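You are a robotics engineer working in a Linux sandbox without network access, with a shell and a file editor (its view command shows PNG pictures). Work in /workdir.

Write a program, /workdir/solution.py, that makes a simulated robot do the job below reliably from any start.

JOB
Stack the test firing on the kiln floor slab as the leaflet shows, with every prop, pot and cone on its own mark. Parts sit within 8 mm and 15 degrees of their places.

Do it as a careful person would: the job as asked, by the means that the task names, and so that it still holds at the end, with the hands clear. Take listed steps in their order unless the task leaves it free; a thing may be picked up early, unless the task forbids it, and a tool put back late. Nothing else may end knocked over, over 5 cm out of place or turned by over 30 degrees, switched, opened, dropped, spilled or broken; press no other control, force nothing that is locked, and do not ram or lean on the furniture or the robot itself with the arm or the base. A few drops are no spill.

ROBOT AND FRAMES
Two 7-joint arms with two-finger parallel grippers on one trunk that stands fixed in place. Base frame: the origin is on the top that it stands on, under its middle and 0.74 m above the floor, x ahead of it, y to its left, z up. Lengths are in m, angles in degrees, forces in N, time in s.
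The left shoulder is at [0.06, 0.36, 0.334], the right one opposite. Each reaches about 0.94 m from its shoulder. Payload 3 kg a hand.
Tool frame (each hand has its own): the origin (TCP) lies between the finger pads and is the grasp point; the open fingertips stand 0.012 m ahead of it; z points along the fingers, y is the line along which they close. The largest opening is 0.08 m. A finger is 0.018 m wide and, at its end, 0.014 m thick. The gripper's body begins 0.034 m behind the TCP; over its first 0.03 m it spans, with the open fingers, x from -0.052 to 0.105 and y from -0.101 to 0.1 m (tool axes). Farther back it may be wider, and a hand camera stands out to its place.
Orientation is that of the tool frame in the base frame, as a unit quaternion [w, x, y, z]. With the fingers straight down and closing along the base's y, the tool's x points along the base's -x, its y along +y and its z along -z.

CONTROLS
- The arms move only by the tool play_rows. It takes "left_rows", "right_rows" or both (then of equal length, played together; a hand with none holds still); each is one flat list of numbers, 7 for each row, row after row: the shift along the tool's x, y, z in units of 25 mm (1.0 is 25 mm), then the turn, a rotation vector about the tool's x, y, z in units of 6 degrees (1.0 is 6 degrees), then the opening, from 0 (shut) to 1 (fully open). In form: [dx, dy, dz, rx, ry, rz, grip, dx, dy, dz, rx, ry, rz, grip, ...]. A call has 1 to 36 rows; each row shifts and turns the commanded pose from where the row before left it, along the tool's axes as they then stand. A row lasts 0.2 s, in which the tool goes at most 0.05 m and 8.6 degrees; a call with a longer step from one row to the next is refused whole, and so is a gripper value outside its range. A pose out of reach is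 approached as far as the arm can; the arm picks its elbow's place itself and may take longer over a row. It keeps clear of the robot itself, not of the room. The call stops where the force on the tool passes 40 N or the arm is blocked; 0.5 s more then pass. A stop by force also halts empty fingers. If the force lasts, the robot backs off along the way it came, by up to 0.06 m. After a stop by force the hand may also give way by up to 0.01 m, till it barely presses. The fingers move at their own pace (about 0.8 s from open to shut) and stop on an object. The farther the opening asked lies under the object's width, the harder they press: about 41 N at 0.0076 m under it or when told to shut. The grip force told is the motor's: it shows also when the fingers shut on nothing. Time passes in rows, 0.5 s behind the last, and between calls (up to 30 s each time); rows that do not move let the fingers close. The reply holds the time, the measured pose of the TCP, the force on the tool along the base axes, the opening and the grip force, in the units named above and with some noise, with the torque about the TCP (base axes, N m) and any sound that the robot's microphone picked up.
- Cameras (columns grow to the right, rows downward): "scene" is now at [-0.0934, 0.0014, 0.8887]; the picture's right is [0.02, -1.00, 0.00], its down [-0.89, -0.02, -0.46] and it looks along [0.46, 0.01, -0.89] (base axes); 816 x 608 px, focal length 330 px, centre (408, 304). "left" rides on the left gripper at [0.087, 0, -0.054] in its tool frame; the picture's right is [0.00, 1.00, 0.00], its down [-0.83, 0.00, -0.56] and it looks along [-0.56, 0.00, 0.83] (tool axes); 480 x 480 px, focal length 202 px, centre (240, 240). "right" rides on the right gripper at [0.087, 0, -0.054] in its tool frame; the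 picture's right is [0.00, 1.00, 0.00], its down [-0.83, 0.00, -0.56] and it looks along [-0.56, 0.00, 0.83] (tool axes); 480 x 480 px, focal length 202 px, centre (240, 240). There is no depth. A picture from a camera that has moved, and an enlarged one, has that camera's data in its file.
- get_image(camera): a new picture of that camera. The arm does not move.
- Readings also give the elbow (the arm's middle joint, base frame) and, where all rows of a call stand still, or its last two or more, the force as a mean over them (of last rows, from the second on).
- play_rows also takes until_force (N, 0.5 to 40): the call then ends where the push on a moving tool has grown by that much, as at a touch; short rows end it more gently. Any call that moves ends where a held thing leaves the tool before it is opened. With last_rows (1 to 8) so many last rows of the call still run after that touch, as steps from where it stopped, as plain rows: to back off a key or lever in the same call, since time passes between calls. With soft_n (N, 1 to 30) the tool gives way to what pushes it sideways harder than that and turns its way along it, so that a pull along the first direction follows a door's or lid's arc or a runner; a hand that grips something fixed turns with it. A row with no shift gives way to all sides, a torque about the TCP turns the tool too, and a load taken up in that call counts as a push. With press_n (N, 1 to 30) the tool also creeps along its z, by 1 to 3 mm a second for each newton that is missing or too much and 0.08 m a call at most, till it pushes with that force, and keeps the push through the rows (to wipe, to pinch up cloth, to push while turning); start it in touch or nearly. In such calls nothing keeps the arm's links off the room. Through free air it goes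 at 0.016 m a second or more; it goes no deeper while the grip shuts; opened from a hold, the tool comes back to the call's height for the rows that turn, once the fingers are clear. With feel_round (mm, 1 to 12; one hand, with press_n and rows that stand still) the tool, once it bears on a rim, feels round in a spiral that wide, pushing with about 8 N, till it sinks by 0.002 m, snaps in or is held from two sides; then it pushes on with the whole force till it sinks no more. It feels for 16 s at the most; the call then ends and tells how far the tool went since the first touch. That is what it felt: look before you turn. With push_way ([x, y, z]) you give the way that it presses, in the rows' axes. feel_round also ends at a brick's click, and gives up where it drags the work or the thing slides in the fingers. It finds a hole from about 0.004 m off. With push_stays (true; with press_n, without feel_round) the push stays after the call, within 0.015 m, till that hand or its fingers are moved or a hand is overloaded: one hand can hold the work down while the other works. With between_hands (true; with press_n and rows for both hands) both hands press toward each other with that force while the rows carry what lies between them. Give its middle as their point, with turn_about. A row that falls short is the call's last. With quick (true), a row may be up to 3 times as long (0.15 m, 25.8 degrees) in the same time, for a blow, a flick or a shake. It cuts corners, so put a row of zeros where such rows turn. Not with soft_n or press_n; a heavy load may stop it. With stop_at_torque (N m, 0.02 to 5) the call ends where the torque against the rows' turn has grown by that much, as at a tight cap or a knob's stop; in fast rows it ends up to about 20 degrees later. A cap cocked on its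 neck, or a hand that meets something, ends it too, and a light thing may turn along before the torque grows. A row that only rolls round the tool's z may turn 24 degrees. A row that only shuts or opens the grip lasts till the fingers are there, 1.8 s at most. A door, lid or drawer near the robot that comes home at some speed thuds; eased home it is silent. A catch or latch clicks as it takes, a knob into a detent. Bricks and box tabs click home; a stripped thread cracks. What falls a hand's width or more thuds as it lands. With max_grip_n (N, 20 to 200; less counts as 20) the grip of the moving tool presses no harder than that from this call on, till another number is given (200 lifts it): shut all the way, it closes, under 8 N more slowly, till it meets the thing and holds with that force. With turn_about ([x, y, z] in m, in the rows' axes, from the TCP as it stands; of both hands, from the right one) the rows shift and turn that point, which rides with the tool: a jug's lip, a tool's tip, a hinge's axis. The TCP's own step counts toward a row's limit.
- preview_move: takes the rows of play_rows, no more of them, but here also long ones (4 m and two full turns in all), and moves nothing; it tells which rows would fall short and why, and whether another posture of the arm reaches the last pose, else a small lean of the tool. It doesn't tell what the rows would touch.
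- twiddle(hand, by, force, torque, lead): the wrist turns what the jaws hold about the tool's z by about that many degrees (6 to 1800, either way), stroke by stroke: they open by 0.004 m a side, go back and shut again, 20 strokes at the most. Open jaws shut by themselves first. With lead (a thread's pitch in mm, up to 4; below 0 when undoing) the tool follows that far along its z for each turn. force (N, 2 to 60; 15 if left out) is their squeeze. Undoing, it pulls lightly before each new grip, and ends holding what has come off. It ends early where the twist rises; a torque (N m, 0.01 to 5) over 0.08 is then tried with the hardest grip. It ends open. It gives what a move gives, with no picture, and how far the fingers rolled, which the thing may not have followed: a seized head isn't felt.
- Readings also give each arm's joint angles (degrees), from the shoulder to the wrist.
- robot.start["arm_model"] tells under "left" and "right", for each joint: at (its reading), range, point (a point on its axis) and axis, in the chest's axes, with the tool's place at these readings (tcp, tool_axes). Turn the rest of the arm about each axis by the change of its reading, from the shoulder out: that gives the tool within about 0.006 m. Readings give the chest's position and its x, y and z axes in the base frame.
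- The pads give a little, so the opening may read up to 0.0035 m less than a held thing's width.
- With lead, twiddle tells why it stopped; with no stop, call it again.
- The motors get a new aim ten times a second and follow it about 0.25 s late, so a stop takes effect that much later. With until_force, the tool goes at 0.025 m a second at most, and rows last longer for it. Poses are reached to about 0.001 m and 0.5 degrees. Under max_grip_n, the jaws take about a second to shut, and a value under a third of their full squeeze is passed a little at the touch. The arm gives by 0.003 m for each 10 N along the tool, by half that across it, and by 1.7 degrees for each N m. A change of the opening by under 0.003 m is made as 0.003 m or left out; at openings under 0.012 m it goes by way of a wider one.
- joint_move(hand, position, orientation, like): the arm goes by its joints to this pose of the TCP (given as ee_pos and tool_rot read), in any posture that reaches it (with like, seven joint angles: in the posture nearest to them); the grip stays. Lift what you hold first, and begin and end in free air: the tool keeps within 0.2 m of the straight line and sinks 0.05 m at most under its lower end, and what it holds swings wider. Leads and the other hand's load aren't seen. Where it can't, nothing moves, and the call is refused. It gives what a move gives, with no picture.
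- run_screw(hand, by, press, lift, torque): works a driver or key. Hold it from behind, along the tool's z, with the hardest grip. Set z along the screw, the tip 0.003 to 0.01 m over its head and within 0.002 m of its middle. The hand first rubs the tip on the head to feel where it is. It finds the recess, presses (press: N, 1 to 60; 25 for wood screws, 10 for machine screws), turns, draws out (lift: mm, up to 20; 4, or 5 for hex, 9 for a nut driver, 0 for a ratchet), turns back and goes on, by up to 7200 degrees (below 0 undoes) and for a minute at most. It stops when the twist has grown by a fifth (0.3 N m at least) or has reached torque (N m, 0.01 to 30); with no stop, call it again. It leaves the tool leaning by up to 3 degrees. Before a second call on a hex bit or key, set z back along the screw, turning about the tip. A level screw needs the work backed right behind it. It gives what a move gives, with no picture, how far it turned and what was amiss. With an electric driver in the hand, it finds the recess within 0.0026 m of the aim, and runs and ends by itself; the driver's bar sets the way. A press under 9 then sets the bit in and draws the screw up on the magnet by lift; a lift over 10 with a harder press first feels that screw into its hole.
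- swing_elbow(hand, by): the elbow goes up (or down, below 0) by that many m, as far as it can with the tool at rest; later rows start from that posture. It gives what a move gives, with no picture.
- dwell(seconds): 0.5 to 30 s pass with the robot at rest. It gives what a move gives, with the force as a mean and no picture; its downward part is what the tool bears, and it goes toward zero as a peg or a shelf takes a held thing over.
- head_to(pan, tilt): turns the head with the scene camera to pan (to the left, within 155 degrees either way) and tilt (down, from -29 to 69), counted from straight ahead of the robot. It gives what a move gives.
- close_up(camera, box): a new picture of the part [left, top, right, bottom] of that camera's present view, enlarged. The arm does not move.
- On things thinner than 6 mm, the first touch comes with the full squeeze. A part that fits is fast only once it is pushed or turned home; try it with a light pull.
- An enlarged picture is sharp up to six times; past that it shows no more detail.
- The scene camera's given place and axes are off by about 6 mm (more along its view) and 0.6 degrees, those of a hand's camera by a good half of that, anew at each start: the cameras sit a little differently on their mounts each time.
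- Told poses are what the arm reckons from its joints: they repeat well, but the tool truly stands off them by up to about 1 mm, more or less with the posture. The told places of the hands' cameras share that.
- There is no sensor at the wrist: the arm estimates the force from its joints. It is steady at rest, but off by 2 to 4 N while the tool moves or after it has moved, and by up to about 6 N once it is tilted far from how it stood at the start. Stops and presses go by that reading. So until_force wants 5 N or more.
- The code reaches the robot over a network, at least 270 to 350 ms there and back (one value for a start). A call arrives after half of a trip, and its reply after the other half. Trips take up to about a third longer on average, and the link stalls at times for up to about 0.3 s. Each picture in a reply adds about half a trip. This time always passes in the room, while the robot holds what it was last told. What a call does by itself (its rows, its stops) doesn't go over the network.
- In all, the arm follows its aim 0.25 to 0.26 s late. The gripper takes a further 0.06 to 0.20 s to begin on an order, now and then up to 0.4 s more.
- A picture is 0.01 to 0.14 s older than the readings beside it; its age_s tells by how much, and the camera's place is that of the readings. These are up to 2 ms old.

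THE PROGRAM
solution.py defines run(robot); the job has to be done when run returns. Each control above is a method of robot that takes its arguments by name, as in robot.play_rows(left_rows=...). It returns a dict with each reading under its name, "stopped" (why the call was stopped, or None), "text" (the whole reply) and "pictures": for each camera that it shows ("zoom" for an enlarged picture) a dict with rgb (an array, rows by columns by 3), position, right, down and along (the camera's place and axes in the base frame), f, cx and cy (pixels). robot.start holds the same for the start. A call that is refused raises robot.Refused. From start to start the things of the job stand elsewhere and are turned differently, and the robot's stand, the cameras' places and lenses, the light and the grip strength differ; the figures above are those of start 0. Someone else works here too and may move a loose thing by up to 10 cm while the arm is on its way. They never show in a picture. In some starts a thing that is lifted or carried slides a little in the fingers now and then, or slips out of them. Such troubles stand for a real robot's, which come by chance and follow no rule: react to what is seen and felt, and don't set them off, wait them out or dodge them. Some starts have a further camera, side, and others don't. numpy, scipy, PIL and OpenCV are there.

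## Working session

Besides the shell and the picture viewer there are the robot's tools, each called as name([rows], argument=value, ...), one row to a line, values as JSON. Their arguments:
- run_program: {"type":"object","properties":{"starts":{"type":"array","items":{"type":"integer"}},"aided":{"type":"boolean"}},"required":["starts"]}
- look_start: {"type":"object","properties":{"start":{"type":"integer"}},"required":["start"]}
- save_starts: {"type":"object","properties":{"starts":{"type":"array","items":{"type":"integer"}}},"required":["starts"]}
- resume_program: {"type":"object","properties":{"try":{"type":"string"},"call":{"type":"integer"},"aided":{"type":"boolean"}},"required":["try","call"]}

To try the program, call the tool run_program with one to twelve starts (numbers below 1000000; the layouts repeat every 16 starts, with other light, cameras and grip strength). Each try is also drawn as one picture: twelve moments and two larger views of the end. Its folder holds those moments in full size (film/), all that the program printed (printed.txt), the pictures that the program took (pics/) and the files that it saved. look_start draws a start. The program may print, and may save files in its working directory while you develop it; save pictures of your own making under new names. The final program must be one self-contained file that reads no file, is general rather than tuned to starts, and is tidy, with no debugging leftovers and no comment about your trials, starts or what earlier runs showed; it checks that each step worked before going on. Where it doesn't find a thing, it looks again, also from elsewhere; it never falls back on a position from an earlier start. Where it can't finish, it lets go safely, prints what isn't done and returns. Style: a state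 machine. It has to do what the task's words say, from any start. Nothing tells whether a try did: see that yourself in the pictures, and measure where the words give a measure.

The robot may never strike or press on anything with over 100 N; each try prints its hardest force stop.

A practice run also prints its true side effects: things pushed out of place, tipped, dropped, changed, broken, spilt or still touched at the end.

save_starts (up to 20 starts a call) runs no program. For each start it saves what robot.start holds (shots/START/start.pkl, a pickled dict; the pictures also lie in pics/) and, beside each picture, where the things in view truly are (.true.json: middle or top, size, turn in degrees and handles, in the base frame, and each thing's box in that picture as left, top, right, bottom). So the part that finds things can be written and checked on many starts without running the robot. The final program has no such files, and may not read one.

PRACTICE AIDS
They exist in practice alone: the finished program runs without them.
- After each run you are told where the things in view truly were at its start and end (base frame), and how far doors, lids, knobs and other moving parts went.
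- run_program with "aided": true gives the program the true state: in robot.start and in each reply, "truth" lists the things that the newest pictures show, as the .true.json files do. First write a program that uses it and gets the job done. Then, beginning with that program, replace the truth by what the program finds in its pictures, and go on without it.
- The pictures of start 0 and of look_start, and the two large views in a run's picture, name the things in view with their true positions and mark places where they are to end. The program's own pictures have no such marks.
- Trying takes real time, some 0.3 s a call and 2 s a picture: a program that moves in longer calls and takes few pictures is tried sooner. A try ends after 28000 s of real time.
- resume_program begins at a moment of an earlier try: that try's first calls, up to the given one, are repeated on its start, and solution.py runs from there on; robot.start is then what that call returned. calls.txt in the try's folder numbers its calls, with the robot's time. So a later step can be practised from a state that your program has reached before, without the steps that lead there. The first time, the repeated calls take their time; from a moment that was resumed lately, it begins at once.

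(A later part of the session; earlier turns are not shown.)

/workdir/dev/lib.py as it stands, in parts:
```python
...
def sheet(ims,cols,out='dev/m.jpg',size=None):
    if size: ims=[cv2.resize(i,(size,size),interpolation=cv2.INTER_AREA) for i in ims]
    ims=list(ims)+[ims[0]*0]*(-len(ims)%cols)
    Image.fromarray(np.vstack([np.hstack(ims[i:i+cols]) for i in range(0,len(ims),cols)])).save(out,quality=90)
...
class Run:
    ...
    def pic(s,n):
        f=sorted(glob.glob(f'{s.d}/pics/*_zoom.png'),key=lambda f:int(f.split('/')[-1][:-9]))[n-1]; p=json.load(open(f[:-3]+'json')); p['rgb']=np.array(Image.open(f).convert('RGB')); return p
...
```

run_program(starts=[14,8,51,10,18,12,6], aided=true)

```text
start 14: the program ran to its end; ended at 1364 s after 747 calls; force stops 0; side effects: none; picture: runs/017_start14/film.png
truly, at the start (base frame, m): kiln floor slab middle [0.461, -0.002, 0.009], turned 84.0 degrees; kiln prop middle [0.65, 0.025, 0.03], turned 91.0 degrees; kiln prop middle [0.63, 0.079, 0.03], turned 40.0 degrees; kiln prop middle [0.388, -0.4, 0.03], turned -105.0 degrees; round kiln shelf middle [0.458, -0.24, 0.033], turned 90.0 degrees; green bud vase middle [0.666, 0.266, 0.024], turned 31.0 degrees; blue test beaker middle [0.438, 0.253, 0.029], turned 33.0 degrees; red thumb pot middle [0.555, 0.267, 0.028], turned -65.0 degrees; yellow brush jar middle [0.616, 0.334, 0.03], turned -13.0 degrees; cone holder middle [0.479, 0.395, 0.008], turned -32.0 degrees; pink firing cone middle [0.6, 0.24, 0.037], turned 90.0 degrees; white firing cone middle [0.6, 0.295, 0.037], turned 90.0 degrees; teal firing cone middle [0.6, 0.185, 0.037], turned 90.0 degrees; kiln furniture board middle [0.5, -0.24, 0.015], turned 90.0 degrees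; test ware board middle [0.5, 0.24, 0.005], turned 90.0 degrees; firing leaflet middle [0.23, 0.001, 0.133], turned 91.0 degrees
truly, at the end (base frame, m): kiln floor slab middle [0.461, -0.002, 0.009], turned 84.0 degrees; kiln prop middle [0.494, 0.044, 0.048], turned 166.0 degrees; kiln prop middle [0.405, 0.005, 0.048], turned -34.0 degrees; kiln prop middle [0.483, -0.054, 0.048], turned -76.0 degrees; round kiln shelf middle [0.463, -0.001, 0.082], turned 84.0 degrees; green bud vase middle [0.429, -0.046, 0.042], turned 76.0 degrees; blue test beaker middle [0.439, 0.048, 0.038], turned -86.0 degrees; red thumb pot middle [0.432, -0.04, 0.105], turned -65.0 degrees; yellow brush jar middle [0.441, 0.044, 0.107], turned 152.0 degrees; cone holder middle [0.507, -0.007, 0.094], turned 84.0 degrees; pink firing cone middle [0.504, -0.037, 0.119], turned 87.0 degrees; white firing cone middle [0.507, -0.006, 0.119], turned -77.0 degrees; teal firing cone middle [0.51, 0.023, 0.119], turned -100.0 degrees
Setback: the left hand was stopped on its way
Setback: dropped on purpose
Setback: dropped on purpose
Setback: the teal cone is not seen in the hand
Setback: the teal cone is not seen in the hand
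Setback: the teal cone is not seen in the hand
The test firing is stacked.

start 8: the program ran to its end; ended at 808 s after 488 calls; force stops 0; side effects: none; picture: runs/017_start8/film.png
truly, at the start (base frame, m): kiln floor slab middle [0.471, 0.001, 0.009], turned 94.0 degrees; kiln prop middle [0.609, -0.237, 0.039], turned -176.0 degrees; kiln prop middle [0.573, -0.404, 0.03], turned 31.0 degrees; kiln prop middle [0.678, -0.108, 0.03], turned 56.0 degrees; round kiln shelf middle [0.458, -0.229, 0.033], turned 86.0 degrees; green bud vase middle [0.441, 0.277, 0.033], turned -139.0 degrees; blue test beaker middle [0.651, -0.004, 0.02], turned -61.0 degrees; red thumb pot middle [0.396, 0.181, 0.028], turned -72.0 degrees; yellow brush jar middle [0.625, 0.096, 0.021], turned 149.0 degrees; cone holder middle [0.521, 0.185, 0.017], turned -12.0 degrees; pink firing cone middle [0.592, 0.257, 0.037], turned 89.0 degrees; white firing cone middle [0.593, 0.312, 0.037], turned 89.0 degrees; teal firing cone middle [0.591, 0.202, 0.037], turned 89.0 degrees; test ware board middle [0.492, 0.259, 0.005], turned 89.0 degrees; kiln furniture board middle [0.5, -0.231, 0.015], turned 86.0 degrees; yellow painting shirt middle [0.261, 0.48, 0.033], its own corners (two of the hem, then the upper outer ends) [[0.345, 0.49, 0.002], [0.275, 0.476, 0.001], [0.216, 0.578, 0.001], [0.321, 0.406, 0.001]], the middle of its top edge [0.174, 0.506, 0.002], 21% lying open
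truly, at the end (base frame, m): kiln floor slab middle [0.471, 0.001, 0.009], turned 94.0 degrees; kiln prop middle [0.497, 0.051, 0.048], turned -86.0 degrees; kiln prop middle [0.502, -0.046, 0.048], turned -29.0 degrees; kiln prop middle [0.415, -0.003, 0.048], turned -154.0 degrees; round kiln shelf middle [0.471, 0.001, 0.082], turned 94.0 degrees; green bud vase middle [0.447, -0.047, 0.042], turned 11.0 degrees; blue test beaker middle [0.441, 0.046, 0.038], turned 29.0 degrees; red thumb pot middle [0.447, -0.043, 0.105], turned -72.0 degrees; yellow brush jar middle [0.441, 0.041, 0.107], turned 179.0 degrees; cone holder middle [0.516, 0.003, 0.094], turned 94.0 degrees; pink firing cone middle [0.518, -0.027, 0.119], turned 44.0 degrees; white firing cone middle [0.516, 0.003, 0.119], turned 104.0 degrees; teal firing cone middle [0.514, 0.033, 0.119], turned 73.0 degrees
truly, parts that move: green mailer front wall turns from 90 (shut) to 0 (open) degrees: 0 at the start, 0 to 0 on the way, 0 at the end
Setback: dropped on purpose
Setback: dropped on purpose
The test firing is stacked.

start 51: the program ran to its end; ended at 889 s after 603 calls; force stops 0; side effects: none; picture: runs/017_start51/film.png
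truly, at the start (base frame, m): kiln floor slab middle [0.45, 0.023, 0.009], turned 88.0 degrees; kiln prop middle [0.612, -0.359, 0.03], turned -161.0 degrees; kiln prop middle [0.689, -0.156, 0.03], turned -64.0 degrees; kiln prop middle [0.635, -0.203, 0.039], turned 127.0 degrees; round kiln shelf middle [0.47, -0.231, 0.033], turned 91.0 degrees; green bud vase middle [0.647, 0.068, 0.024], turned 33.0 degrees; blue test beaker middle [0.612, -0.03, 0.02], turned -133.0 degrees; red thumb pot middle [0.469, 0.408, 0.019], turned 52.0 degrees; yellow brush jar middle [0.666, 0.352, 0.021], turned 29.0 degrees; cone holder middle [0.357, 0.276, 0.017], turned -73.0 degrees; pink firing cone middle [0.588, 0.243, 0.037], turned 90.0 degrees; white firing cone middle [0.587, 0.298, 0.037], turned 90.0 degrees; teal firing cone middle [0.588, 0.188, 0.037], turned 90.0 degrees; kiln furniture board middle [0.512, -0.23, 0.015], turned 91.0 degrees; test ware board middle [0.488, 0.242, 0.005], turned 90.0 degrees; yellow painting shirt middle [0.261, 0.48, 0.033], its own corners (two of the hem, then the upper outer ends) [[0.345, 0.49, 0.002], [0.275, 0.476, 0.001], [0.216, 0.578, 0.001], [0.321, 0.406, 0.001]], the middle of its top edge [0.174, 0.506, 0.002], 21% lying open
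truly, at the end (base frame, m): kiln floor slab middle [0.45, 0.023, 0.009], turned 88.0 degrees; kiln prop middle [0.477, -0.027, 0.048], turned -131.0 degrees; kiln prop middle [0.48, 0.07, 0.048], turned 26.0 degrees; kiln prop middle [0.394, 0.026, 0.048], turned -174.0 degrees; round kiln shelf middle [0.451, 0.025, 0.082], turned 88.0 degrees; green bud vase middle [0.421, -0.023, 0.042], turned 122.0 degrees; blue test beaker middle [0.425, 0.071, 0.038], turned -30.0 degrees; red thumb pot middle [0.321, 0.225, 0.016], turned 34.0 degrees; yellow brush jar middle [0.426, 0.068, 0.107], turned -121.0 degrees; cone holder middle [0.497, 0.025, 0.094], turned 88.0 degrees; pink firing cone middle [0.495, -0.005, 0.119], turned 60.0 degrees; white firing cone middle [0.497, 0.026, 0.119], turned 46.0 degrees; teal firing cone middle [0.498, 0.055, 0.119], turned 106.0 degrees
Setback: dropped on purpose
Setback: dropped on purpose
Setback: no way was found to bring the red pot to its mark
Setback: no way was found to bring the red pot to its mark
Setback: no way was found to bring the red pot to its mark
Setback: no way was found to bring the red pot to its mark
Setback: no way was found to bring the red pot to its mark
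Setback: no way was found to bring the red pot to its mark
Setback: no way was found to bring the red pot to its mark
Not done; not on their marks: red pot.

start 10: the program ran to its end; ended at 588 s after 386 calls; force stops 0; side effects: none; picture: runs/017_start10/film.png
truly, at the start (base frame, m): kiln floor slab middle [0.422, 0.08, 0.009], turned 96.0 degrees; kiln prop middle [0.575, -0.348, 0.03], turned -153.0 degrees; kiln prop middle [0.624, -0.141, 0.03], turned -127.0 degrees; kiln prop middle [0.622, -0.24, 0.03], turned -15.0 degrees; round kiln shelf middle [0.403, -0.199, 0.033], turned 88.0 degrees; green bud vase middle [0.499, 0.309, 0.033], turned 122.0 degrees; blue test beaker middle [0.472, 0.246, 0.029], turned 165.0 degrees; red thumb pot middle [0.626, 0.352, 0.019], turned 29.0 degrees; yellow brush jar middle [0.23, 0.35, 0.021], turned -123.0 degrees; cone holder middle [0.582, 0.045, 0.008], turned -32.0 degrees; pink firing cone middle [0.55, 0.29, 0.037], turned 90.0 degrees; white firing cone middle [0.55, 0.345, 0.037], turned 90.0 degrees; teal firing cone middle [0.55, 0.235, 0.037], turned 90.0 degrees; kiln furniture board middle [0.445, -0.2, 0.015], turned 88.0 degrees; test ware board middle [0.45, 0.29, 0.005], turned 90.0 degrees; firing leaflet middle [0.176, 0.049, 0.133], turned 88.0 degrees
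truly, at the end (base frame, m): kiln floor slab middle [0.422, 0.08, 0.009], turned 96.0 degrees; kiln prop middle [0.575, -0.348, 0.03], turned -153.0 degrees; kiln prop middle [0.428, 0.042, 0.031], turned -147.0 degrees; kiln prop middle [0.622, -0.24, 0.03], turned -15.0 degrees; round kiln shelf middle [0.403, -0.199, 0.033], turned 88.0 degrees; green bud vase middle [0.402, 0.017, 0.042], turned -23.0 degrees; blue test beaker middle [0.391, 0.123, 0.038], turned -106.0 degrees; red thumb pot middle [0.626, 0.352, 0.019], turned 29.0 degrees; yellow brush jar middle [0.23, 0.35, 0.021], turned -123.0 degrees; cone holder middle [0.582, 0.045, 0.008], turned -32.0 degrees; pink firing cone middle [0.55, 0.29, 0.037], turned 90.0 degrees; white firing cone middle [0.55, 0.345, 0.037], turned 90.0 degrees; teal firing cone middle [0.55, 0.235, 0.037], turned 90.0 degrees
Setback: dropped on purpose
Setback: no way was found to bring the green vase to its mark
Setback: no way was found to bring the green vase to its mark
Setback: no way was found to bring the green vase to its mark
Setback: no way was found to bring the green vase to its mark
Setback: no way was found to bring the green vase to its mark
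Setback: no way was found to bring the green vase to its mark
Setback: no way was found to bring the green vase to its mark
Setback: no way was found to bring the green vase to its mark
Not done; not on their marks: green vase, prop, prop, prop, shelf, cone holder, teal cone, white cone, pink cone, yellow jar, red pot.

start 18: the program ran to its end; ended at 1426 s after 906 calls; force stops 0; side effects: none; picture: runs/017_start18/film.png
truly, at the start (base frame, m): kiln floor slab middle [0.452, 0.016, 0.009], turned 87.0 degrees; kiln prop middle [0.677, -0.121, 0.03], turned -143.0 degrees; kiln prop middle [0.633, -0.018, 0.03], turned 106.0 degrees; kiln prop middle [0.671, -0.227, 0.03], turned -127.0 degrees; round kiln shelf middle [0.456, -0.239, 0.033], turned 91.0 degrees; green bud vase middle [0.561, 0.374, 0.024], turned 137.0 degrees; blue test beaker middle [0.573, 0.291, 0.029], turned -167.0 degrees; red thumb pot middle [0.395, 0.253, 0.028], turned -61.0 degrees; yellow brush jar middle [0.41, 0.431, 0.021], turned -84.0 degrees; cone holder middle [0.582, 0.211, 0.017], turned -90.0 degrees; pink firing cone middle [0.617, 0.233, 0.037], turned 91.0 degrees; white firing cone middle [0.616, 0.288, 0.037], turned 91.0 degrees; teal firing cone middle [0.618, 0.178, 0.037], turned 91.0 degrees; test ware board middle [0.517, 0.231, 0.005], turned 91.0 degrees; kiln furniture board middle [0.498, -0.238, 0.015], turned 91.0 degrees; firing leaflet middle [0.227, 0.006, 0.133], turned 89.0 degrees
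truly, at the end (base frame, m): kiln floor slab middle [0.452, 0.016, 0.009], turned 87.0 degrees; kiln prop middle [0.482, 0.064, 0.048], turned -143.0 degrees; kiln prop middle [0.395, 0.02, 0.048], turned -45.0 degrees; kiln prop middle [0.477, -0.032, 0.048], turned 8.0 degrees; round kiln shelf middle [0.457, -0.237, 0.033], turned 57.0 degrees; green bud vase middle [0.423, -0.029, 0.042], turned -118.0 degrees; blue test beaker middle [0.426, 0.059, 0.038], turned 8.0 degrees; red thumb pot middle [0.395, 0.253, 0.028], turned -61.0 degrees; yellow brush jar middle [0.445, 0.086, 0.039], turned -132.0 degrees; cone holder middle [0.494, 0.194, 0.017], turned -153.0 degrees; pink firing cone middle [0.635, 0.074, 0.028], turned 151.0 degrees; white firing cone middle [0.633, -0.086, 0.028], turned 31.0 degrees; teal firing cone middle [0.595, 0.194, 0.037], turned 12.0 degrees
Setback: the left hand was stopped on its way
Setback: dropped on purpose
Setback: dropped on purpose
Setback: dropped on purpose
Setback: no way was found to bring the shelf to its mark
Setback: no way was found to bring the shelf to its mark
Setback: no way was found to bring the shelf to its mark
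Setback: no way was found to bring the shelf to its mark
Setback: no way was found to bring the shelf to its mark
Not done; not on their marks: shelf, cone holder, teal cone, white cone, pink cone, yellow jar, red pot.

start 12: the program ran to its end; ended at 753 s after 454 calls; force stops 0; side effects: none; picture: runs/017_start12/film.png
truly, at the start (base frame, m): kiln floor slab middle [0.454, 0.024, 0.009], turned 84.0 degrees; kiln prop middle [0.694, 0.079, 0.03], turned -170.0 degrees; kiln prop middle [0.592, -0.435, 0.03], turned 157.0 degrees; kiln prop middle [0.437, -0.42, 0.03], turned -75.0 degrees; round kiln shelf middle [0.478, -0.226, 0.033], turned 99.0 degrees; green bud vase middle [0.526, 0.187, 0.033], turned 129.0 degrees; blue test beaker middle [0.437, 0.381, 0.02], turned -163.0 degrees; red thumb pot middle [0.597, 0.468, 0.019], turned -160.0 degrees; yellow brush jar middle [0.411, 0.435, 0.021], turned -94.0 degrees; cone holder middle [0.66, 0.178, 0.008], turned 94.0 degrees; pink firing cone middle [0.6, 0.24, 0.037], turned 90.0 degrees; white firing cone middle [0.6, 0.295, 0.037], turned 90.0 degrees; teal firing cone middle [0.6, 0.185, 0.037], turned 90.0 degrees; test ware board middle [0.5, 0.24, 0.005], turned 90.0 degrees; kiln furniture board middle [0.519, -0.22, 0.015], turned 99.0 degrees; firing leaflet middle [0.223, 0.014, 0.133], turned 93.0 degrees
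truly, at the end (base frame, m): kiln floor slab middle [0.454, 0.024, 0.009], turned 84.0 degrees; kiln prop middle [0.399, 0.03, 0.048], turned -81.0 degrees; kiln prop middle [0.477, -0.027, 0.048], turned -144.0 degrees; kiln prop middle [0.488, 0.069, 0.048], turned -75.0 degrees; round kiln shelf middle [0.457, 0.025, 0.082], turned 83.0 degrees; green bud vase middle [0.422, -0.02, 0.042], turned -51.0 degrees; blue test beaker middle [0.433, 0.074, 0.038], turned -163.0 degrees; red thumb pot middle [0.424, -0.013, 0.105], turned -160.0 degrees; yellow brush jar middle [0.435, 0.071, 0.107], turned -169.0 degrees; cone holder middle [0.502, 0.022, 0.094], turned 84.0 degrees; pink firing cone middle [0.499, -0.008, 0.119], turned 176.0 degrees; white firing cone middle [0.502, 0.022, 0.119], turned 28.0 degrees; teal firing cone middle [0.506, 0.052, 0.119], turned 135.0 degrees
Setback: dropped on purpose
Setback: dropped on purpose
The test firing is stacked.

start 6: the program ran to its end; ended at 772 s after 522 calls; force stops 0; side effects: none; picture: runs/017_start6/film.png
truly, at the start (base frame, m): kiln floor slab middle [0.47, -0.026, 0.009], turned 84.0 degrees; kiln prop middle [0.621, -0.372, 0.013], turned -176.0 degrees; kiln prop middle [0.614, -0.44, 0.03], turned -122.0 degrees; kiln prop middle [0.614, -0.09, 0.03], turned 6.0 degrees; round kiln shelf middle [0.452, -0.239, 0.033], turned 91.0 degrees; green bud vase middle [0.382, 0.237, 0.033], turned 13.0 degrees; blue test beaker middle [0.621, 0.003, 0.02], turned 30.0 degrees; red thumb pot middle [0.456, 0.402, 0.019], turned -123.0 degrees; yellow brush jar middle [0.628, 0.063, 0.021], turned -40.0 degrees; cone holder middle [0.552, 0.234, 0.017], turned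 92.0 degrees; pink firing cone middle [0.612, 0.236, 0.037], turned 92.0 degrees; white firing cone middle [0.609, 0.291, 0.037], turned 92.0 degrees; teal firing cone middle [0.614, 0.181, 0.037], turned 92.0 degrees; kiln furniture board middle [0.494, -0.239, 0.015], turned 91.0 degrees; test ware board middle [0.512, 0.232, 0.005], turned 92.0 degrees; yellow painting shirt middle [0.261, 0.48, 0.033], its own corners (two of the hem, then the upper outer ends) [[0.345, 0.49, 0.002], [0.275, 0.476, 0.001], [0.216, 0.578, 0.001], [0.321, 0.406, 0.001]], the middle of its top edge [0.174, 0.506, 0.002], 21% lying open
truly, at the end (base frame, m): kiln floor slab middle [0.47, -0.026, 0.009], turned 84.0 degrees; kiln prop middle [0.502, 0.019, 0.048], turned -135.0 degrees; kiln prop middle [0.432, 0.179, 0.039], turned -91.0 degrees; kiln prop middle [0.414, -0.021, 0.048], turned -39.0 degrees; round kiln shelf middle [0.479, -0.126, 0.041], turned 91.0 degrees; green bud vase middle [0.436, -0.063, 0.042], turned -4.0 degrees; blue test beaker middle [0.448, 0.023, 0.038], turned 104.0 degrees; red thumb pot middle [0.456, 0.402, 0.019], turned -123.0 degrees; yellow brush jar middle [0.628, 0.063, 0.021], turned -40.0 degrees; cone holder middle [0.552, 0.234, 0.017], turned 92.0 degrees; pink firing cone middle [0.612, 0.236, 0.037], turned 92.0 degrees; white firing cone middle [0.609, 0.291, 0.037], turned 92.0 degrees; teal firing cone middle [0.614, 0.181, 0.037], turned 92.0 degrees
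Setback: dropped on purpose
Setback: no way was found to bring the green vase to its mark
Setback: no way was found to bring the green vase to its mark
Setback: no way was found to bring the green vase to its mark
Setback: no way was found to bring the green vase to its mark
Setback: no way was found to bring the green vase to its mark
Setback: no way was found to bring the green vase to its mark
Setback: no way was found to bring the green vase to its mark
Setback: no way was found to bring the green vase to its mark
Not done; not on their marks: green vase, prop, shelf, cone holder, teal cone, white cone, pink cone, yellow jar, red pot.
```

```bash
cd /workdir && for s in 10 18 6 14; do echo "--- $s"; grep -n "DROP \|SETBACK\|seek\|transfer\|left the tool" runs/017_start$s/log.txt | sed -n '13,$p' | awk '/transfer None/{n++} n<2' | cut -c1-150; done; cat > dev/t15.py <<'E'
from lib import *
ims=[]
for s in (10,18,6,51):
    R=Run(f'017_start{s}'); p=[int(l.split()[2][1:]) for l in R.log if '== INSPECT' in l][-1]; ims+=[R.pic(p+1)['rgb'],R.pic(p+2)['rgb']]
R=Run('017_start14'); ps=[int(l.split()[2][1:]) for l in R.log if 'not seen in' in l]; ims[-2:]=[R.pic(p)['rgb'] for p in ps[:2]]
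sheet(ims,4,size=400)
E
python3 dev/t15.py
```

```text
--- 10
49:79 c52 p22 transfer <right blue cost 0.1 pitch 0 at [0.0 0.0 5.0] open 43 goal (390.4 123.5 38.0 yaw105 tilt0.0) MARK>
74:141 c75 p33 transfer <right green cost 1.2 pitch 15 at [-0.0 -0.0 -4.8] open 44 goal (399.5 29.8 41.5 yaw-135 tilt0.0) MARK>
95:174 c97 p42 transfer <right prop cost 0.1 pitch 0 at [0.0 0.0 13.0] open 38 goal (366.4 73.9 48.0 yaw60 tilt0.0) MARK>
105:198 c110 p45 DROP prop -0.90 (395.1 61.2 179.7 yaw-82 tilt142.3@98)
106:202 c112 p45 SETBACK dropped on purpose
114:213 c120 p47 seek green 0.76 (400.8 16.7 41.5 yaw0 tilt0.0) ERR[-1.2 -0.3 -0.5] tilt 0
125:242 c148 p63 seek prop 0.64 (427.8 41.1 32.1 yaw-57 tilt90.3@122) ERR[-0.2 -0.9 1.1] tilt 90
127:242 c148 p63 transfer None
128:242 c148 p63 SETBACK no way was found to bring the green vase to its mark
--- 18
48:76 c52 p22 transfer <left blue cost 0.8 pitch 0 at [0.0 0.0 5.0] open 43 goal (426.9 64.6 38.0 yaw90 tilt0.0) MARK>
57:126 c62 p24 glide stopped in row 6 (left hand): the held thing left the tool; the commanded pose is now the measured one [-0.6 0.1 0.7]
58:126 c62 p24 SETBACK the left hand was stopped on its way
70:158 c92 p40 seek blue 0.89 (572.1 288.8 29.0 yaw0 tilt0.0) ERR[1.1 -0.2 -0.0] tilt 0
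72:158 c92 p40 transfer <left blue cost 0.8 pitch 0 at [0.0 0.0 5.0] open 43 goal (426.9 64.6 38.0 yaw90 tilt0.0) MARK>
83:188 c104 p43 DROP blue -0.90 (445.6 82.9 119.3 yaw-144 tilt142.1@-145)
84:192 c106 p43 SETBACK dropped on purpose
97:223 c135 p59 seek blue 0.77 (469.9 63.5 34.2 yaw-10 tilt89.2@-3) ERR[-0.1 -0.5 0.2] tilt 89
99:223 c135 p59 transfer <right blue cost 2.5 pitch -30 at [-4.0 -0.0 5.0] open 43 goal (593.1 -281.6 29.0 yaw87 tilt0.0) spot>
103:238 c140 p61 seek blue 0.81 (467.2 64.2 32.6 yaw-4 tilt89.1@-3) ERR[-2.8 0.2 -1.4] tilt 89
117:269 c155 p66 transfer <right blue cost 0.2 pitch 0 at [0.0 0.0 5.0] open 43 goal (426.9 64.6 38.0 yaw-123 tilt0.0) MARK>
136:302 c176 p74 transfer <left green cost 0.9 pitch 0 at [-0.0 0.0 -4.8] open 44 goal (422.7 -29.3 41.5 yaw-45 tilt0.0) MARK>
157:343 c200 p82 transfer <left prop cost 0.2 pitch 0 at [0.0 0.0 13.0] open 38 goal (395.4 19.0 48.0 yaw-150 tilt0.0) MARK>
179:377 c223 p92 transfer <right prop cost 0.1 pitch 0 at [0.0 0.0 13.0] open 38 goal (481.4 62.7 48.0 yaw-0 tilt0.0) MARK>
200:413 c245 p100 transfer <right prop cost 0.1 pitch 0 at [0.0 0.0 13.0] open 38 goal (477.6 -33.4 48.0 yaw-45 tilt0.0) MARK>
224:454 c271 p110 transfer <left shelf cost 0.4 pitch 0 at [46.5 0.0 -3.3] open 69 goal (451.5 16.5 82.0 yaw-3 tilt0.0) MARK>
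244:492 c294 p118 transfer <left holder cost 8.3 pitch 15 at [0.0 15.0 11.8] open 38 goal (497.0 14.2 93.4 yaw-3 tilt0.0) MARK>
262:528 c315 p126 transfer <left teal cost 0.9 pitch 0 at [0.0 0.0 -5.5] open 23 goal (498.8 43.8 119.7 yaw-135 tilt0.0) MARK>
273:549 c327 p129 DROP teal 0.70 (538.2 78.2 149.3 yaw99 tilt179.5@125)
274:553 c329 p129 SETBACK dropped on purpose
291:597 c364 p147 seek teal 0.77 (587.4 78.2 6.9 yaw-3 tilt88.4@-2) ERR[0.4 0.2 0.9] tilt 90
293:597 c364 p147 transfer <left teal cost 5.7 pitch -30 at [-8.0 -0.0 -5.5] open 23 goal (513.2 273.2 37.0 yaw-92 tilt0.0) spot>
298:613 c369 p149 seek teal 0.82 (584.3 78.2 6.5 yaw-0 tilt89.7@-1) ERR[-2.7 0.2 0.5] tilt 90
312:645 c385 p154 transfer <right teal cost 1.0 pitch 0 at [0.0 0.0 -5.5] open 23 goal (498.8 43.8 119.7 yaw-137 tilt0.0) MARK>
333:685 c409 p163 transfer <left white cost 1.5 pitch 0 at [0.0 0.0 -5.5] open 23 goal (497.7 15.7 119.7 yaw-60 tilt0.0) MARK>
354:727 c434 p172 transfer <left pink cost 1.4 pitch 0 at [0.0 0.0 -5.5] open 23 goal (495.3 -16.4 119.7 yaw-45 tilt0.0) MARK>
375:762 c457 p181 transfer <left yellow cost 0.8 pitch 15 at [0.0 0.0 0.0] open 44 goal (427.3 60.0 105.8 yaw-60 tilt0.0) MARK>
387:784 c467 p184 DROP yellow 0.90 (444.5 99.0 143.7 yaw139 tilt164.8@141)
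388:789 c469 p184 SETBACK dropped on purpose
406:834 c504 p202 seek yellow 0.40 None 
416:868 c534 p218 seek yellow 0.40 None 
426:903 c564 p234 seek yellow 0.40 None 
440:936 c592 p250 seek yellow 0.40 None 
449:971 c622 p266 seek yellow 0.40 None 
460:1007 c652 p282 seek yellow 0.50 (445.4 89.5 39.0 yaw0 tilt0.0) ERR[0.4 3.5 0.0] tilt 0
462:1007 c652 p282 transfer <right white cost 2.5 pitch 0 at [0.0 0.0 -5.5] open 23 goal (633.1 -83.4 28.0 yaw-60 tilt0.0) spot>
482:1047 c673 p290 transfer <right pink cost 1.3 pitch 0 at [-0.0 -0.0 -5.5] open 23 goal (633.1 75.1 28.0 yaw59 tilt0.0) spot>
499:1079 c693 p297 transfer <right teal cost 1.3 pitch 0 at [0.0 -0.0 -5.5] open 23 goal (593.1 193.9 37.0 yaw-32 tilt0.0) spot>
518:1112 c713 p304 transfer <right holder cost 2.4 pitch 0 at [0.0 0.0 3.7] open 38 goal (493.2 193.9 17.0 yaw117 tilt0.0) spot>
537:1145 c733 p312 transfer <right shelf cost 0.6 pitch 0 at [40.3 23.2 -3.3] open 69 goal (455.4 -235.9 33.0 yaw-33 tilt0.0) spot>
560:1191 c760 p321 transfer None
561:1191 c760 p321 SETBACK no way was found to bring the shelf to its mark
583:1250 c796 p339 transfer <right yellow cost 3.4 pitch 15 at [0.0 0.0 0.0] open 44 goal (613.1 -4.2 21.0 yaw30 tilt0.0) spot>
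--- 6
48:69 c52 p22 transfer <right blue cost 0.1 pitch 0 at [0.0 0.0 5.0] open 43 goal (447.7 23.1 38.0 yaw-105 tilt0.0) MARK>
67:126 c72 p30 transfer <right green cost 0.7 pitch 0 at [-0.0 -0.0 -4.8] open 44 goal (437.5 -70.6 41.5 yaw-30 tilt0.0) MARK>
88:156 c93 p38 transfer <right prop cost 0.2 pitch 0 at [0.0 0.0 13.0] open 38 goal (413.7 -20.6 48.0 yaw-45 tilt0.0) MARK>
107:185 c114 p46 transfer <right prop cost 4.5 pitch 38 at [-4.0 -0.0 13.0] open 38 goal (571.1 -280.7 39.0 yaw63 tilt0.0) spot>
111:194 c119 p48 seek prop 0.62 (620.8 -372.4 13.0 yaw-27 tilt90.5@94) ERR[-0.2 -0.4 0.0] tilt 90
127:221 c136 p54 seek shelf 0.40 None 
140:254 c165 p70 seek shelf 0.87 (451.6 -240.1 33.0 yaw1 tilt0.0) ERR[-0.4 -1.1 -0.0] tilt 0
142:254 c165 p70 transfer <right prop cost 0.2 pitch 0 at [0.0 0.0 13.0] open 38 goal (502.8 18.7 48.0 yaw63 tilt0.0) MARK>
160:293 c185 p78 transfer <right prop cost 0.1 pitch 0 at [0.0 0.0 13.0] open 38 goal (492.4 -77.9 48.0 yaw-15 tilt0.0) MARK>
185:334 c211 p88 transfer <left shelf cost 0.4 pitch 0 at [46.5 0.0 -3.3] open 69 goal (469.7 -26.4 82.0 yaw-6 tilt0.0) MARK>
197:359 c224 p91 DROP shelf 0.60 (522.3 -118.9 126.1 yaw86 tilt179.7@178)
198:362 c226 p91 SETBACK dropped on purpose
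205:372 c233 p93 seek shelf 0.40 None 
208:372 c233 p93 seek prop 0.76 (504.5 -34.8 48.2 yaw-0 tilt0.8) ERR[0.5 0.2 0.2] tilt 0
211:372 c233 p93 seek green 0.40 None 
224:411 c261 p109 seek shelf 0.60 (478.2 -126.4 38.2 yaw5 tilt22.4@-50) ERR[-0.8 -0.4 -2.8] tilt 23
225:411 c261 p109 seek green 0.84 (436.2 -63.6 41.5 yaw0 tilt0.0) ERR[0.2 -0.6 -0.5] tilt 0
227:411 c261 p109 transfer <right prop cost 0.2 pitch 0 at [0.0 0.0 13.0] open 38 goal (432.0 178.1 39.0 yaw-0 tilt0.0) spot>
246:454 c282 p117 transfer None
247:454 c282 p117 SETBACK no way was found to bring the green vase to its mark
267:500 c318 p135 seek shelf 0.56 (478.5 -126.5 37.8 yaw5 tilt22.3@-50) ERR[-0.5 -0.5 -3.2] tilt 23
--- 14
48:81 c52 p22 transfer <right blue cost 0.1 pitch 0 at [0.0 0.0 5.0] open 43 goal (439.3 47.0 38.0 yaw60 tilt0.0) MARK>
66:143 c72 p30 transfer <left green cost 0.6 pitch 0 at [-0.0 0.0 -4.8] open 44 goal (429.3 -46.7 41.5 yaw-60 tilt0.0) MARK>
90:183 c97 p40 transfer <left prop cost 0.2 pitch 0 at [0.0 0.0 13.0] open 38 goal (405.6 4.3 48.0 yaw-60 tilt0.0) MARK>
110:218 c119 p49 transfer <left prop cost 0.1 pitch 0 at [0.0 0.0 13.0] open 38 goal (494.4 44.1 48.0 yaw-60 tilt0.0) MARK>
129:252 c139 p57 transfer <right prop cost 0.5 pitch 15 at [0.0 0.0 13.0] open 38 goal (484.8 -52.7 48.0 yaw0 tilt0.0) MARK>
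156:301 c168 p67 transfer <left shelf cost 0.4 pitch 0 at [46.5 0.0 -3.3] open 69 goal (461.3 -2.8 82.0 yaw-6 tilt0.0) MARK>
165:324 c178 p69 glide stopped in row 5 (left hand): the held thing left the tool; the commanded pose is now the measured one [0.0 -0.1 -0.5]
166:324 c178 p69 SETBACK the left hand was stopped on its way
171:335 c185 p71 seek shelf 0.40 None 
183:373 c213 p87 seek shelf 0.87 (457.6 -240.4 33.0 yaw0 tilt0.0) ERR[-1.4 -0.4 -0.0] tilt 0
185:373 c213 p87 transfer <left shelf cost 0.4 pitch 0 at [46.5 0.0 -3.3] open 69 goal (461.3 -2.8 82.0 yaw-6 tilt0.0) MARK>
205:416 c234 p95 transfer <left holder cost 4.4 pitch 15 at [0.0 0.0 6.5] open 38 goal (507.8 -6.0 93.3 yaw-6 tilt0.0) MARK>
223:451 c255 p103 transfer <left teal cost 0.8 pitch 0 at [-0.0 -0.0 -5.5] open 23 goal (511.1 24.3 119.8 yaw105 tilt0.0) MARK>
233:475 c268 p106 DROP teal -0.01 (599.5 183.7 150.1 yaw-106 tilt142.5@-107)
234:478 c270 p106 SETBACK dropped on purpose
251:525 c305 p124 seek teal 0.78 (615.2 245.3 16.3 yaw71 tilt86.8@76) ERR[0.2 1.3 1.3] tilt 90
253:525 c305 p124 transfer <left pink cost 2.5 pitch 15 at [0.0 0.0 -5.5] open 23 goal (634.9 -29.5 28.0 yaw0 tilt0.0) spot>
263:551 c316 p127 DROP pink -0.40 (637.7 137.5 107.4 yaw165 tilt165.2@165)
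264:554 c318 p127 SETBACK dropped on purpose
281:599 c353 p145 seek pink 0.79 (644.8 105.5 7.1 yaw-70 tilt87.8@-68) ERR[-0.2 -1.5 1.1] tilt 90
283:599 c353 p145 transfer <left teal cost 10.4 pitch 0 at [-8.0 -0.0 -5.5] open 23 goal (634.9 -87.9 6.4 yaw-104 tilt90.0@-14) spot>
287:620 c358 p147 seek teal 0.81 (615.3 244.1 15.5 yaw123 tilt89.6@74) ERR[0.3 0.1 0.5] tilt 90
300:645 c373 p152 seek teal 0.81 (634.3 -88.5 6.6 yaw-51 tilt89.2@-14) ERR[0.3 0.5 0.6] tilt 90
302:645 c373 p152 transfer <right teal cost 6.2 pitch -30 at [-8.0 -0.1 -5.5] open 23 goal (634.9 -29.5 28.0 yaw105 tilt0.0) spot>
308:666 c380 p154 seek teal 0.84 (633.3 -89.2 6.4 yaw142 tilt90.1@-15) ERR[-0.7 -0.2 0.4] tilt 90
328:706 c400 p161 seek teal 0.85 (627.0 -87.9 6.3 yaw153 tilt90.8@-15) ERR[-1.0 0.1 0.3] tilt 90
330:706 c400 p161 transfer <right teal cost 6.5 pitch -30 at [-8.0 0.0 -5.5] open 23 goal (634.9 -29.5 28.0 yaw106 tilt0.0) spot>
333:714 c403 p163 seek teal 0.83 (627.7 -88.1 6.6 yaw2 tilt89.5@-15) ERR[-0.3 -0.1 0.6] tilt 90
352:757 c424 p170 seek teal 0.84 (624.3 -88.3 6.4 yaw131 tilt90.1@-15) ERR[-0.7 -0.3 0.4] tilt 90
354:757 c424 p170 transfer <right teal cost 6.3 pitch -30 at [-8.0 0.0 -5.5] open 23 goal (634.9 -29.5 28.0 yaw105 tilt0.0) spot>
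357:764 c427 p172 seek teal 0.85 (624.2 -88.3 6.4 yaw146 tilt90.3@-15) ERR[-0.8 -0.3 0.4] tilt 90
378:805 c447 p179 seek teal 0.83 (622.0 -86.8 6.3 yaw157 tilt91.0@-15) ERR[0.0 0.2 0.3] tilt 90
380:805 c447 p179 transfer <right teal cost 6.5 pitch -30 at [-8.0 0.0 -5.5] open 23 goal (634.9 -29.5 28.0 yaw105 tilt0.0) spot>
383:812 c450 p181 seek teal 0.83 (622.1 -86.9 6.3 yaw156 tilt90.9@-15) ERR[0.1 0.1 0.3] tilt 90
404:853 c470 p188 seek teal 0.72 (619.4 -85.0 7.1 yaw-6 tilt87.8@-15) ERR[-0.6 -0.0 1.1] tilt 90
406:853 c470 p188 transfer <right teal cost 5.7 pitch -30 at [-8.0 0.0 -5.5] open 23 goal (634.9 -87.9 28.0 yaw136 tilt0.0) spot>
409:860 c473 p190 seek teal 0.71 (619.2 -85.0 7.0 yaw-9 tilt88.1@-15) ERR[-0.8 -0.0 1.0] tilt 90
429:899 c493 p197 seek teal 0.76 (611.5 -83.5 6.8 yaw-6 tilt88.6@-15) ERR[-1.5 -0.5 0.8] tilt 90
431:899 c493 p197 transfer <right teal cost 5.9 pitch -30 at [-8.0 0.0 -5.5] open 23 goal (634.9 -87.9 28.0 yaw136 tilt0.0) spot>
434:907 c496 p199 seek teal 0.75 (611.7 -83.5 6.8 yaw-8 tilt88.9@-15) ERR[-1.3 -0.5 0.8] tilt 90
444:926 c504 p201 SETBACK the teal cone is not seen in the hand
458:949 c517 p206 seek teal 0.84 (603.5 -80.4 6.4 yaw100 tilt90.1@-15) ERR[0.5 -0.4 0.4] tilt 90
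460:949 c517 p206 transfer <right teal cost 6.3 pitch -30 at [-8.0 0.0 -5.5] open 23 goal (634.9 -29.5 28.0 yaw106 tilt0.0) spot>
463:956 c520 p208 seek teal 0.85 (603.6 -80.4 6.4 yaw76 tilt90.0@-15) ERR[0.6 -0.4 0.4] tilt 90
472:976 c528 p210 SETBACK the teal cone is not seen in the hand
475:981 c531 p211 SETBACK the teal cone is not seen in the hand
493:1040 c569 p229 seek teal 0.93 (631.9 -27.0 28.0 yaw0 tilt0.0) ERR[-0.1 -2.0 -0.0] tilt 0
495:1040 c569 p229 transfer <right teal cost 0.9 pitch 0 at [0.0 0.0 -5.5] open 23 goal (511.1 24.3 119.8 yaw60 tilt0.0) MARK>
514:1081 c592 p238 transfer <left white cost 1.5 pitch 0 at [-0.0 0.0 -5.5] open 23 goal (507.3 -6.5 119.8 yaw-165 tilt0.0) MARK>
535:1126 c617 p247 transfer <right pink cost 6.5 pitch -30 at [-8.0 -0.0 -5.5] open 23 goal (634.9 -29.5 28.0 yaw112 tilt0.0) spot>
541:1141 c624 p249 seek pink 0.82 (646.1 105.5 6.5 yaw-41 tilt89.7@-67) ERR[1.1 -1.5 0.5] tilt 90
563:1189 c649 p257 seek pink 0.81 (644.6 111.1 6.5 yaw-62 tilt89.7@-67) ERR[0.6 -1.9 0.5] tilt 90
565:1189 c649 p257 transfer <right pink cost 6.6 pitch -30 at [-8.0 0.0 -5.5] open 23 goal (634.9 -29.5 28.0 yaw113 tilt0.0) spot>
569:1200 c654 p259 seek pink 0.81 (644.4 111.5 6.5 yaw-7 tilt89.8@-67) ERR[0.4 -1.5 0.5] tilt 90
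583:1229 c669 p264 transfer <right pink cost 1.4 pitch 0 at [-0.0 0.0 -5.5] open 23 goal (504.3 -36.1 119.8 yaw-112 tilt0.0) MARK>
602:1268 c693 p273 transfer <left yellow cost 0.3 pitch 0 at [0.0 0.0 0.0] open 44 goal (440.4 43.9 106.0 yaw-45 tilt0.0) MARK>
628:1309 c718 p283 transfer <left red cost 0.2 pitch 0 at [0.0 0.0 13.0] open 48 goal (431.6 -40.0 104.5 yaw-0 tilt0.0) MARK>
```

View /workdir/dev/m.jpg

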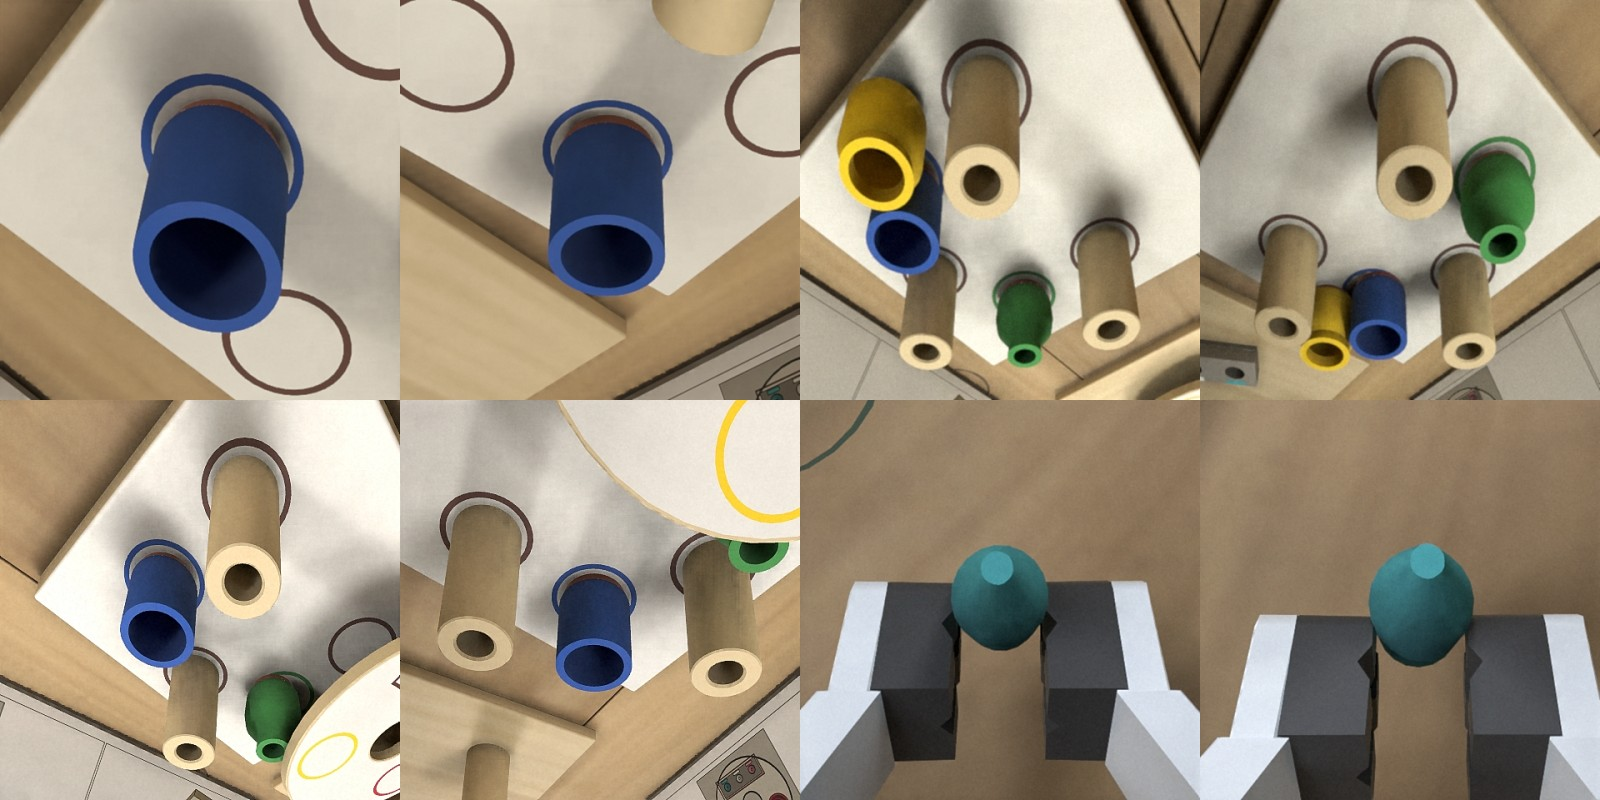

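```bash
cd /workdir && sed -n '309,328p;434,446p;464,478p;542,556p' runs/017_start14/log.txt | grep -v "route\|swing None\|glide None" | cut -c1-170; echo; sed -n 299,311p runs/017_start18/log.txt | cut -c1-170; sed -n 122,128p runs/017_start6/log.txt | cut -c1-170
```

```text
666 c380 p154 == GRASP
673 c382 p154 width 11.80 12.84
675 c384 p155 follow teal <(633.2 -89.2 51.4 yaw-78 tilt90.0@-14) e0.91 c1.00 s1.00>  -0.91 [-0.0 -0.4 0.6] ERR[-0.8 -0.2 0.4] tilt 90
675 c384 p155 == CARRY
675 c384 p155 delivery <right teal cost 7.3 pitch -30 at [-8.0 -0.1 -5.5] open 23 goal (634.9 -29.5 28.0 yaw105 tilt0.0) spot>
686 c387 p155 == SET_DOWN
686 c388 p156 follow teal <(634.9 -29.3 79.0 yaw105 tilt0.7) e0.88 c1.00 s1.00>  -0.88 [-0.0 -0.2 5.5] ERR[-0.1 -1.3 4.0] tilt 0
688 c390 p157 follow teal <(635.0 -29.2 124.9 yaw105 tilt1.5) e0.76 c1.00 s0.81>  -0.76 [-0.0 0.3 1.3] ERR[-0.0 -1.2 5.9] tilt 0
688 c390 p157 == CARRY
688 c390 p157 delivery <right teal cost 8.5 pitch -30 at [-8.0 -0.1 -5.5] open 23 goal (633.3 -89.2 6.4 yaw142 tilt90.1@-15) spot>
696 c392 p157 == SET_DOWN
696 c393 p158 follow teal <(633.0 -89.8 51.6 yaw144 tilt90.4@-16) e0.67 c0.75 s1.00>  -0.62 [-0.0 0.0 -0.2] ERR[6.0 -1.8 0.6] tilt 91
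700 c395 p159 follow teal <(633.4 -88.8 11.9 yaw42 tilt89.8@-14) e0.83 c1.00 s1.00>  -0.83 [0.0 0.2 0.7] ERR[6.4 -1.8 0.9] tilt 90
702 c396 p159 down [0.9 0.4 1.2] [1.9 -0.9 2.2]
706 c398 p159 == CHECK
706 c400 p161 track teal <(627.3 -88.0 6.4 yaw96 tilt90.0@-15) e0.99 c0.95 s1.00> [-6.0 1.2 0.0] ERR[-0.7 0.0 0.4] tilt 90
706 c400 p161 seek teal 0.85 (627.0 -87.9 6.3 yaw153 tilt90.8@-15) ERR[-1.0 0.1 0.3] tilt 90
907 c496 p199 seek teal 0.75 (611.7 -83.5 6.8 yaw-8 tilt88.9@-15) ERR[-1.3 -0.5 0.8] tilt 90
907 c496 p199 == GRASP
914 c498 p199 width 12.20 12.84
916 c500 p200 follow teal <(611.7 -82.2 53.0 yaw-7 tilt89.0@-15) e0.74 c1.00 s1.00>  -0.74 [-0.0 -0.3 1.7] ERR[-1.3 -0.2 1.0] tilt 90
916 c500 p200 == CARRY
916 c500 p200 delivery <right teal cost 7.0 pitch -30 at [-8.0 0.0 -5.5] open 23 goal (634.9 -87.9 28.0 yaw136 tilt0.0) spot>
926 c503 p200 == SET_DOWN
926 c504 p201 follow teal <(635.2 -87.9 83.7 yaw136 tilt3.4@-139) e0.35 c1.00 s0.83>  -0.35 [0.0 0.3 11.1] ERR[1.2 -1.9 8.7] tilt 1
926 c504 p201 SETBACK the teal cone is not seen in the hand
926 c504 p201 == RECOVER
930 c507 p202 follow teal <(634.1 -88.6 128.6 yaw136 tilt0.3) e0.46 c1.00 s1.00>  -0.46 [0.0 -0.7 10.2] ERR[0.1 -2.6 8.6] tilt 1
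956 c520 p208 == GRASP
964 c522 p208 width 11.80 12.84
966 c524 p209 follow teal <(603.2 -79.8 51.5 yaw95 tilt90.2@-14) e0.97 c1.00 s0.99>  -0.97 [-0.0 -0.3 -0.3] ERR[-0.8 0.2 0.5] tilt 90
966 c524 p209 == CARRY
966 c524 p209 delivery <right teal cost 7.6 pitch -30 at [-8.0 0.0 -5.5] open 23 goal (634.9 -29.5 28.0 yaw106 tilt0.0) spot>
976 c527 p209 == SET_DOWN
976 c528 p210 follow teal <(634.2 -28.9 71.5 yaw105 tilt6.1@-167) e0.34 c1.00 s0.76>  -0.34 [0.0 0.2 -1.9] ERR[0.2 -3.9 -2.5] tilt 2
976 c528 p210 SETBACK the teal cone is not seen in the hand
976 c528 p210 == RECOVER
981 c531 p211 follow teal <(631.8 -29.9 119.8 yaw105 tilt3.5@18) e0.34 c1.00 s0.81>  -0.34 [-0.0 -2.5 1.7] ERR[-2.2 -3.9 0.8] tilt 2
981 c531 p211 SETBACK the teal cone is not seen in the hand
981 c531 p211 == RECOVER
991 c533 p211 glide stopped in row 32 (right hand): the force on the tool changed by as much as was asked; the commanded pose now lies on the row's line, as far along as 
995 c535 p211 == INSPECT
1141 c624 p249 == GRASP
1150 c627 p249 width 11.80 12.84
1152 c629 p250 follow pink <(645.9 105.9 50.9 yaw-54 tilt89.6@-67) e1.00 c1.00 s1.00>  -1.00 [-0.0 -0.4 1.0] ERR[0.9 -1.1 -0.1] tilt 90
1152 c629 p250 == CARRY
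1152 c629 p250 delivery <right pink cost 7.2 pitch -30 at [-8.0 -0.0 -5.5] open 23 goal (634.9 -29.5 28.0 yaw112 tilt0.0) spot>
1162 c632 p250 == SET_DOWN
1162 c633 p251 follow pink <(635.2 -29.1 76.3 yaw112 tilt0.2) e0.87 c1.00 s1.00>  -0.87 [-0.0 -0.1 3.5] ERR[0.2 -1.1 3.3] tilt 0
1165 c635 p252 follow pink <(635.3 -30.4 33.6 yaw112 tilt0.3) e0.83 c1.00 s1.00>  -0.83 [-0.0 0.1 0.9] ERR[0.3 -1.4 4.6] tilt 0
1168 c636 p252 glide stopped in row 5 (right hand): the force on the tool changed by as much as was asked; the commanded pose now lies on the row's line, as far along as 
1168 c636 p252 down [1.0 -0.4 4.9] [-0.6 -0.3 -2.5]
1170 c638 p253 follow pink <(635.6 -29.8 78.7 yaw112 tilt0.2) e0.62 c1.00 s1.00>  -0.62 [-0.0 -0.1 1.1] ERR[-0.4 -1.8 5.7] tilt 1
1170 c638 p253 == CARRY
1170 c638 p253 delivery <right pink cost 8.4 pitch -30 at [-8.0 -0.0 -5.5] open 23 goal (646.1 105.5 6.5 yaw-41 tilt89.7@-67) spot>

613 c369 p149 == GRASP
622 c372 p149 width 12.00 12.84
624 c374 p150 follow teal <(584.0 77.9 51.3 yaw-29 tilt89.8@-1) e0.90 c0.50 s0.84>  -0.56 [-0.0 -0.3 0.1] ERR[-3.0 -0.1 -0.7] tilt 90
624 c374 p150 == CARRY
624 c374 p150 delivery <left teal cost 6.0 pitch -30 at [-8.0 -0.0 -5.5] open 23 goal (513.2 273.2 37.0 yaw-92 tilt0.0) spot>
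624 c374 p150 route left 0.15 0.00
634 c377 p150 == SET_DOWN
634 c378 p151 follow teal <(512.8 273.1 82.3 yaw-92 tilt0.4) e0.94 c1.00 s0.84>  -0.94 [0.0 0.1 0.7] ERR[-0.2 -0.9 -2.7] tilt 0
638 c380 p152 follow teal <(512.8 273.6 45.1 yaw-92 tilt0.3) e1.00 c1.00 s0.86>  -1.00 [-0.0 0.3 2.6] ERR[-0.2 -0.4 1.1] tilt 0
641 c381 p152 down [0.4 0.0 0.7] [0.1 -0.5 0.7]
645 c383 p152 == CHECK
645 c385 p154 track teal <(513.4 273.4 37.0 yaw-92 tilt0.0) e0.95 c0.99 s1.00> [0.2 0.3 -0.0] ERR[-0.6 -0.6 -0.0] tilt 0
645 c385 p154 == CHOOSE
217 c131 p51 down [0.1 -0.4 1.0] [0.4 0.3 -0.4]
221 c133 p51 == CHECK
221 c135 p53 track prop <(571.4 -281.4 39.0 yaw63 tilt0.0) e0.93 c1.00 s1.00> [0.4 -0.7 0.0] ERR[0.4 0.6 -0.0] tilt 180
221 c135 p53 review shelf <(451.0 -237.0 33.0 yaw0 tilt0.0) e0.45 c0.60 s0.75> 3.39 was ERR[-0.4 -1.3 0.0] tilt 0
221 c136 p54 track shelf <(451.1 -236.3 33.0 yaw0 tilt0.0) e0.59 c0.60 s0.77> [-0.6 4.1 0.0] ERR[-0.9 2.7 0.0] tilt 0
221 c136 p54 seek shelf 0.40 None 
221 c136 p54 == CHOOSE
```

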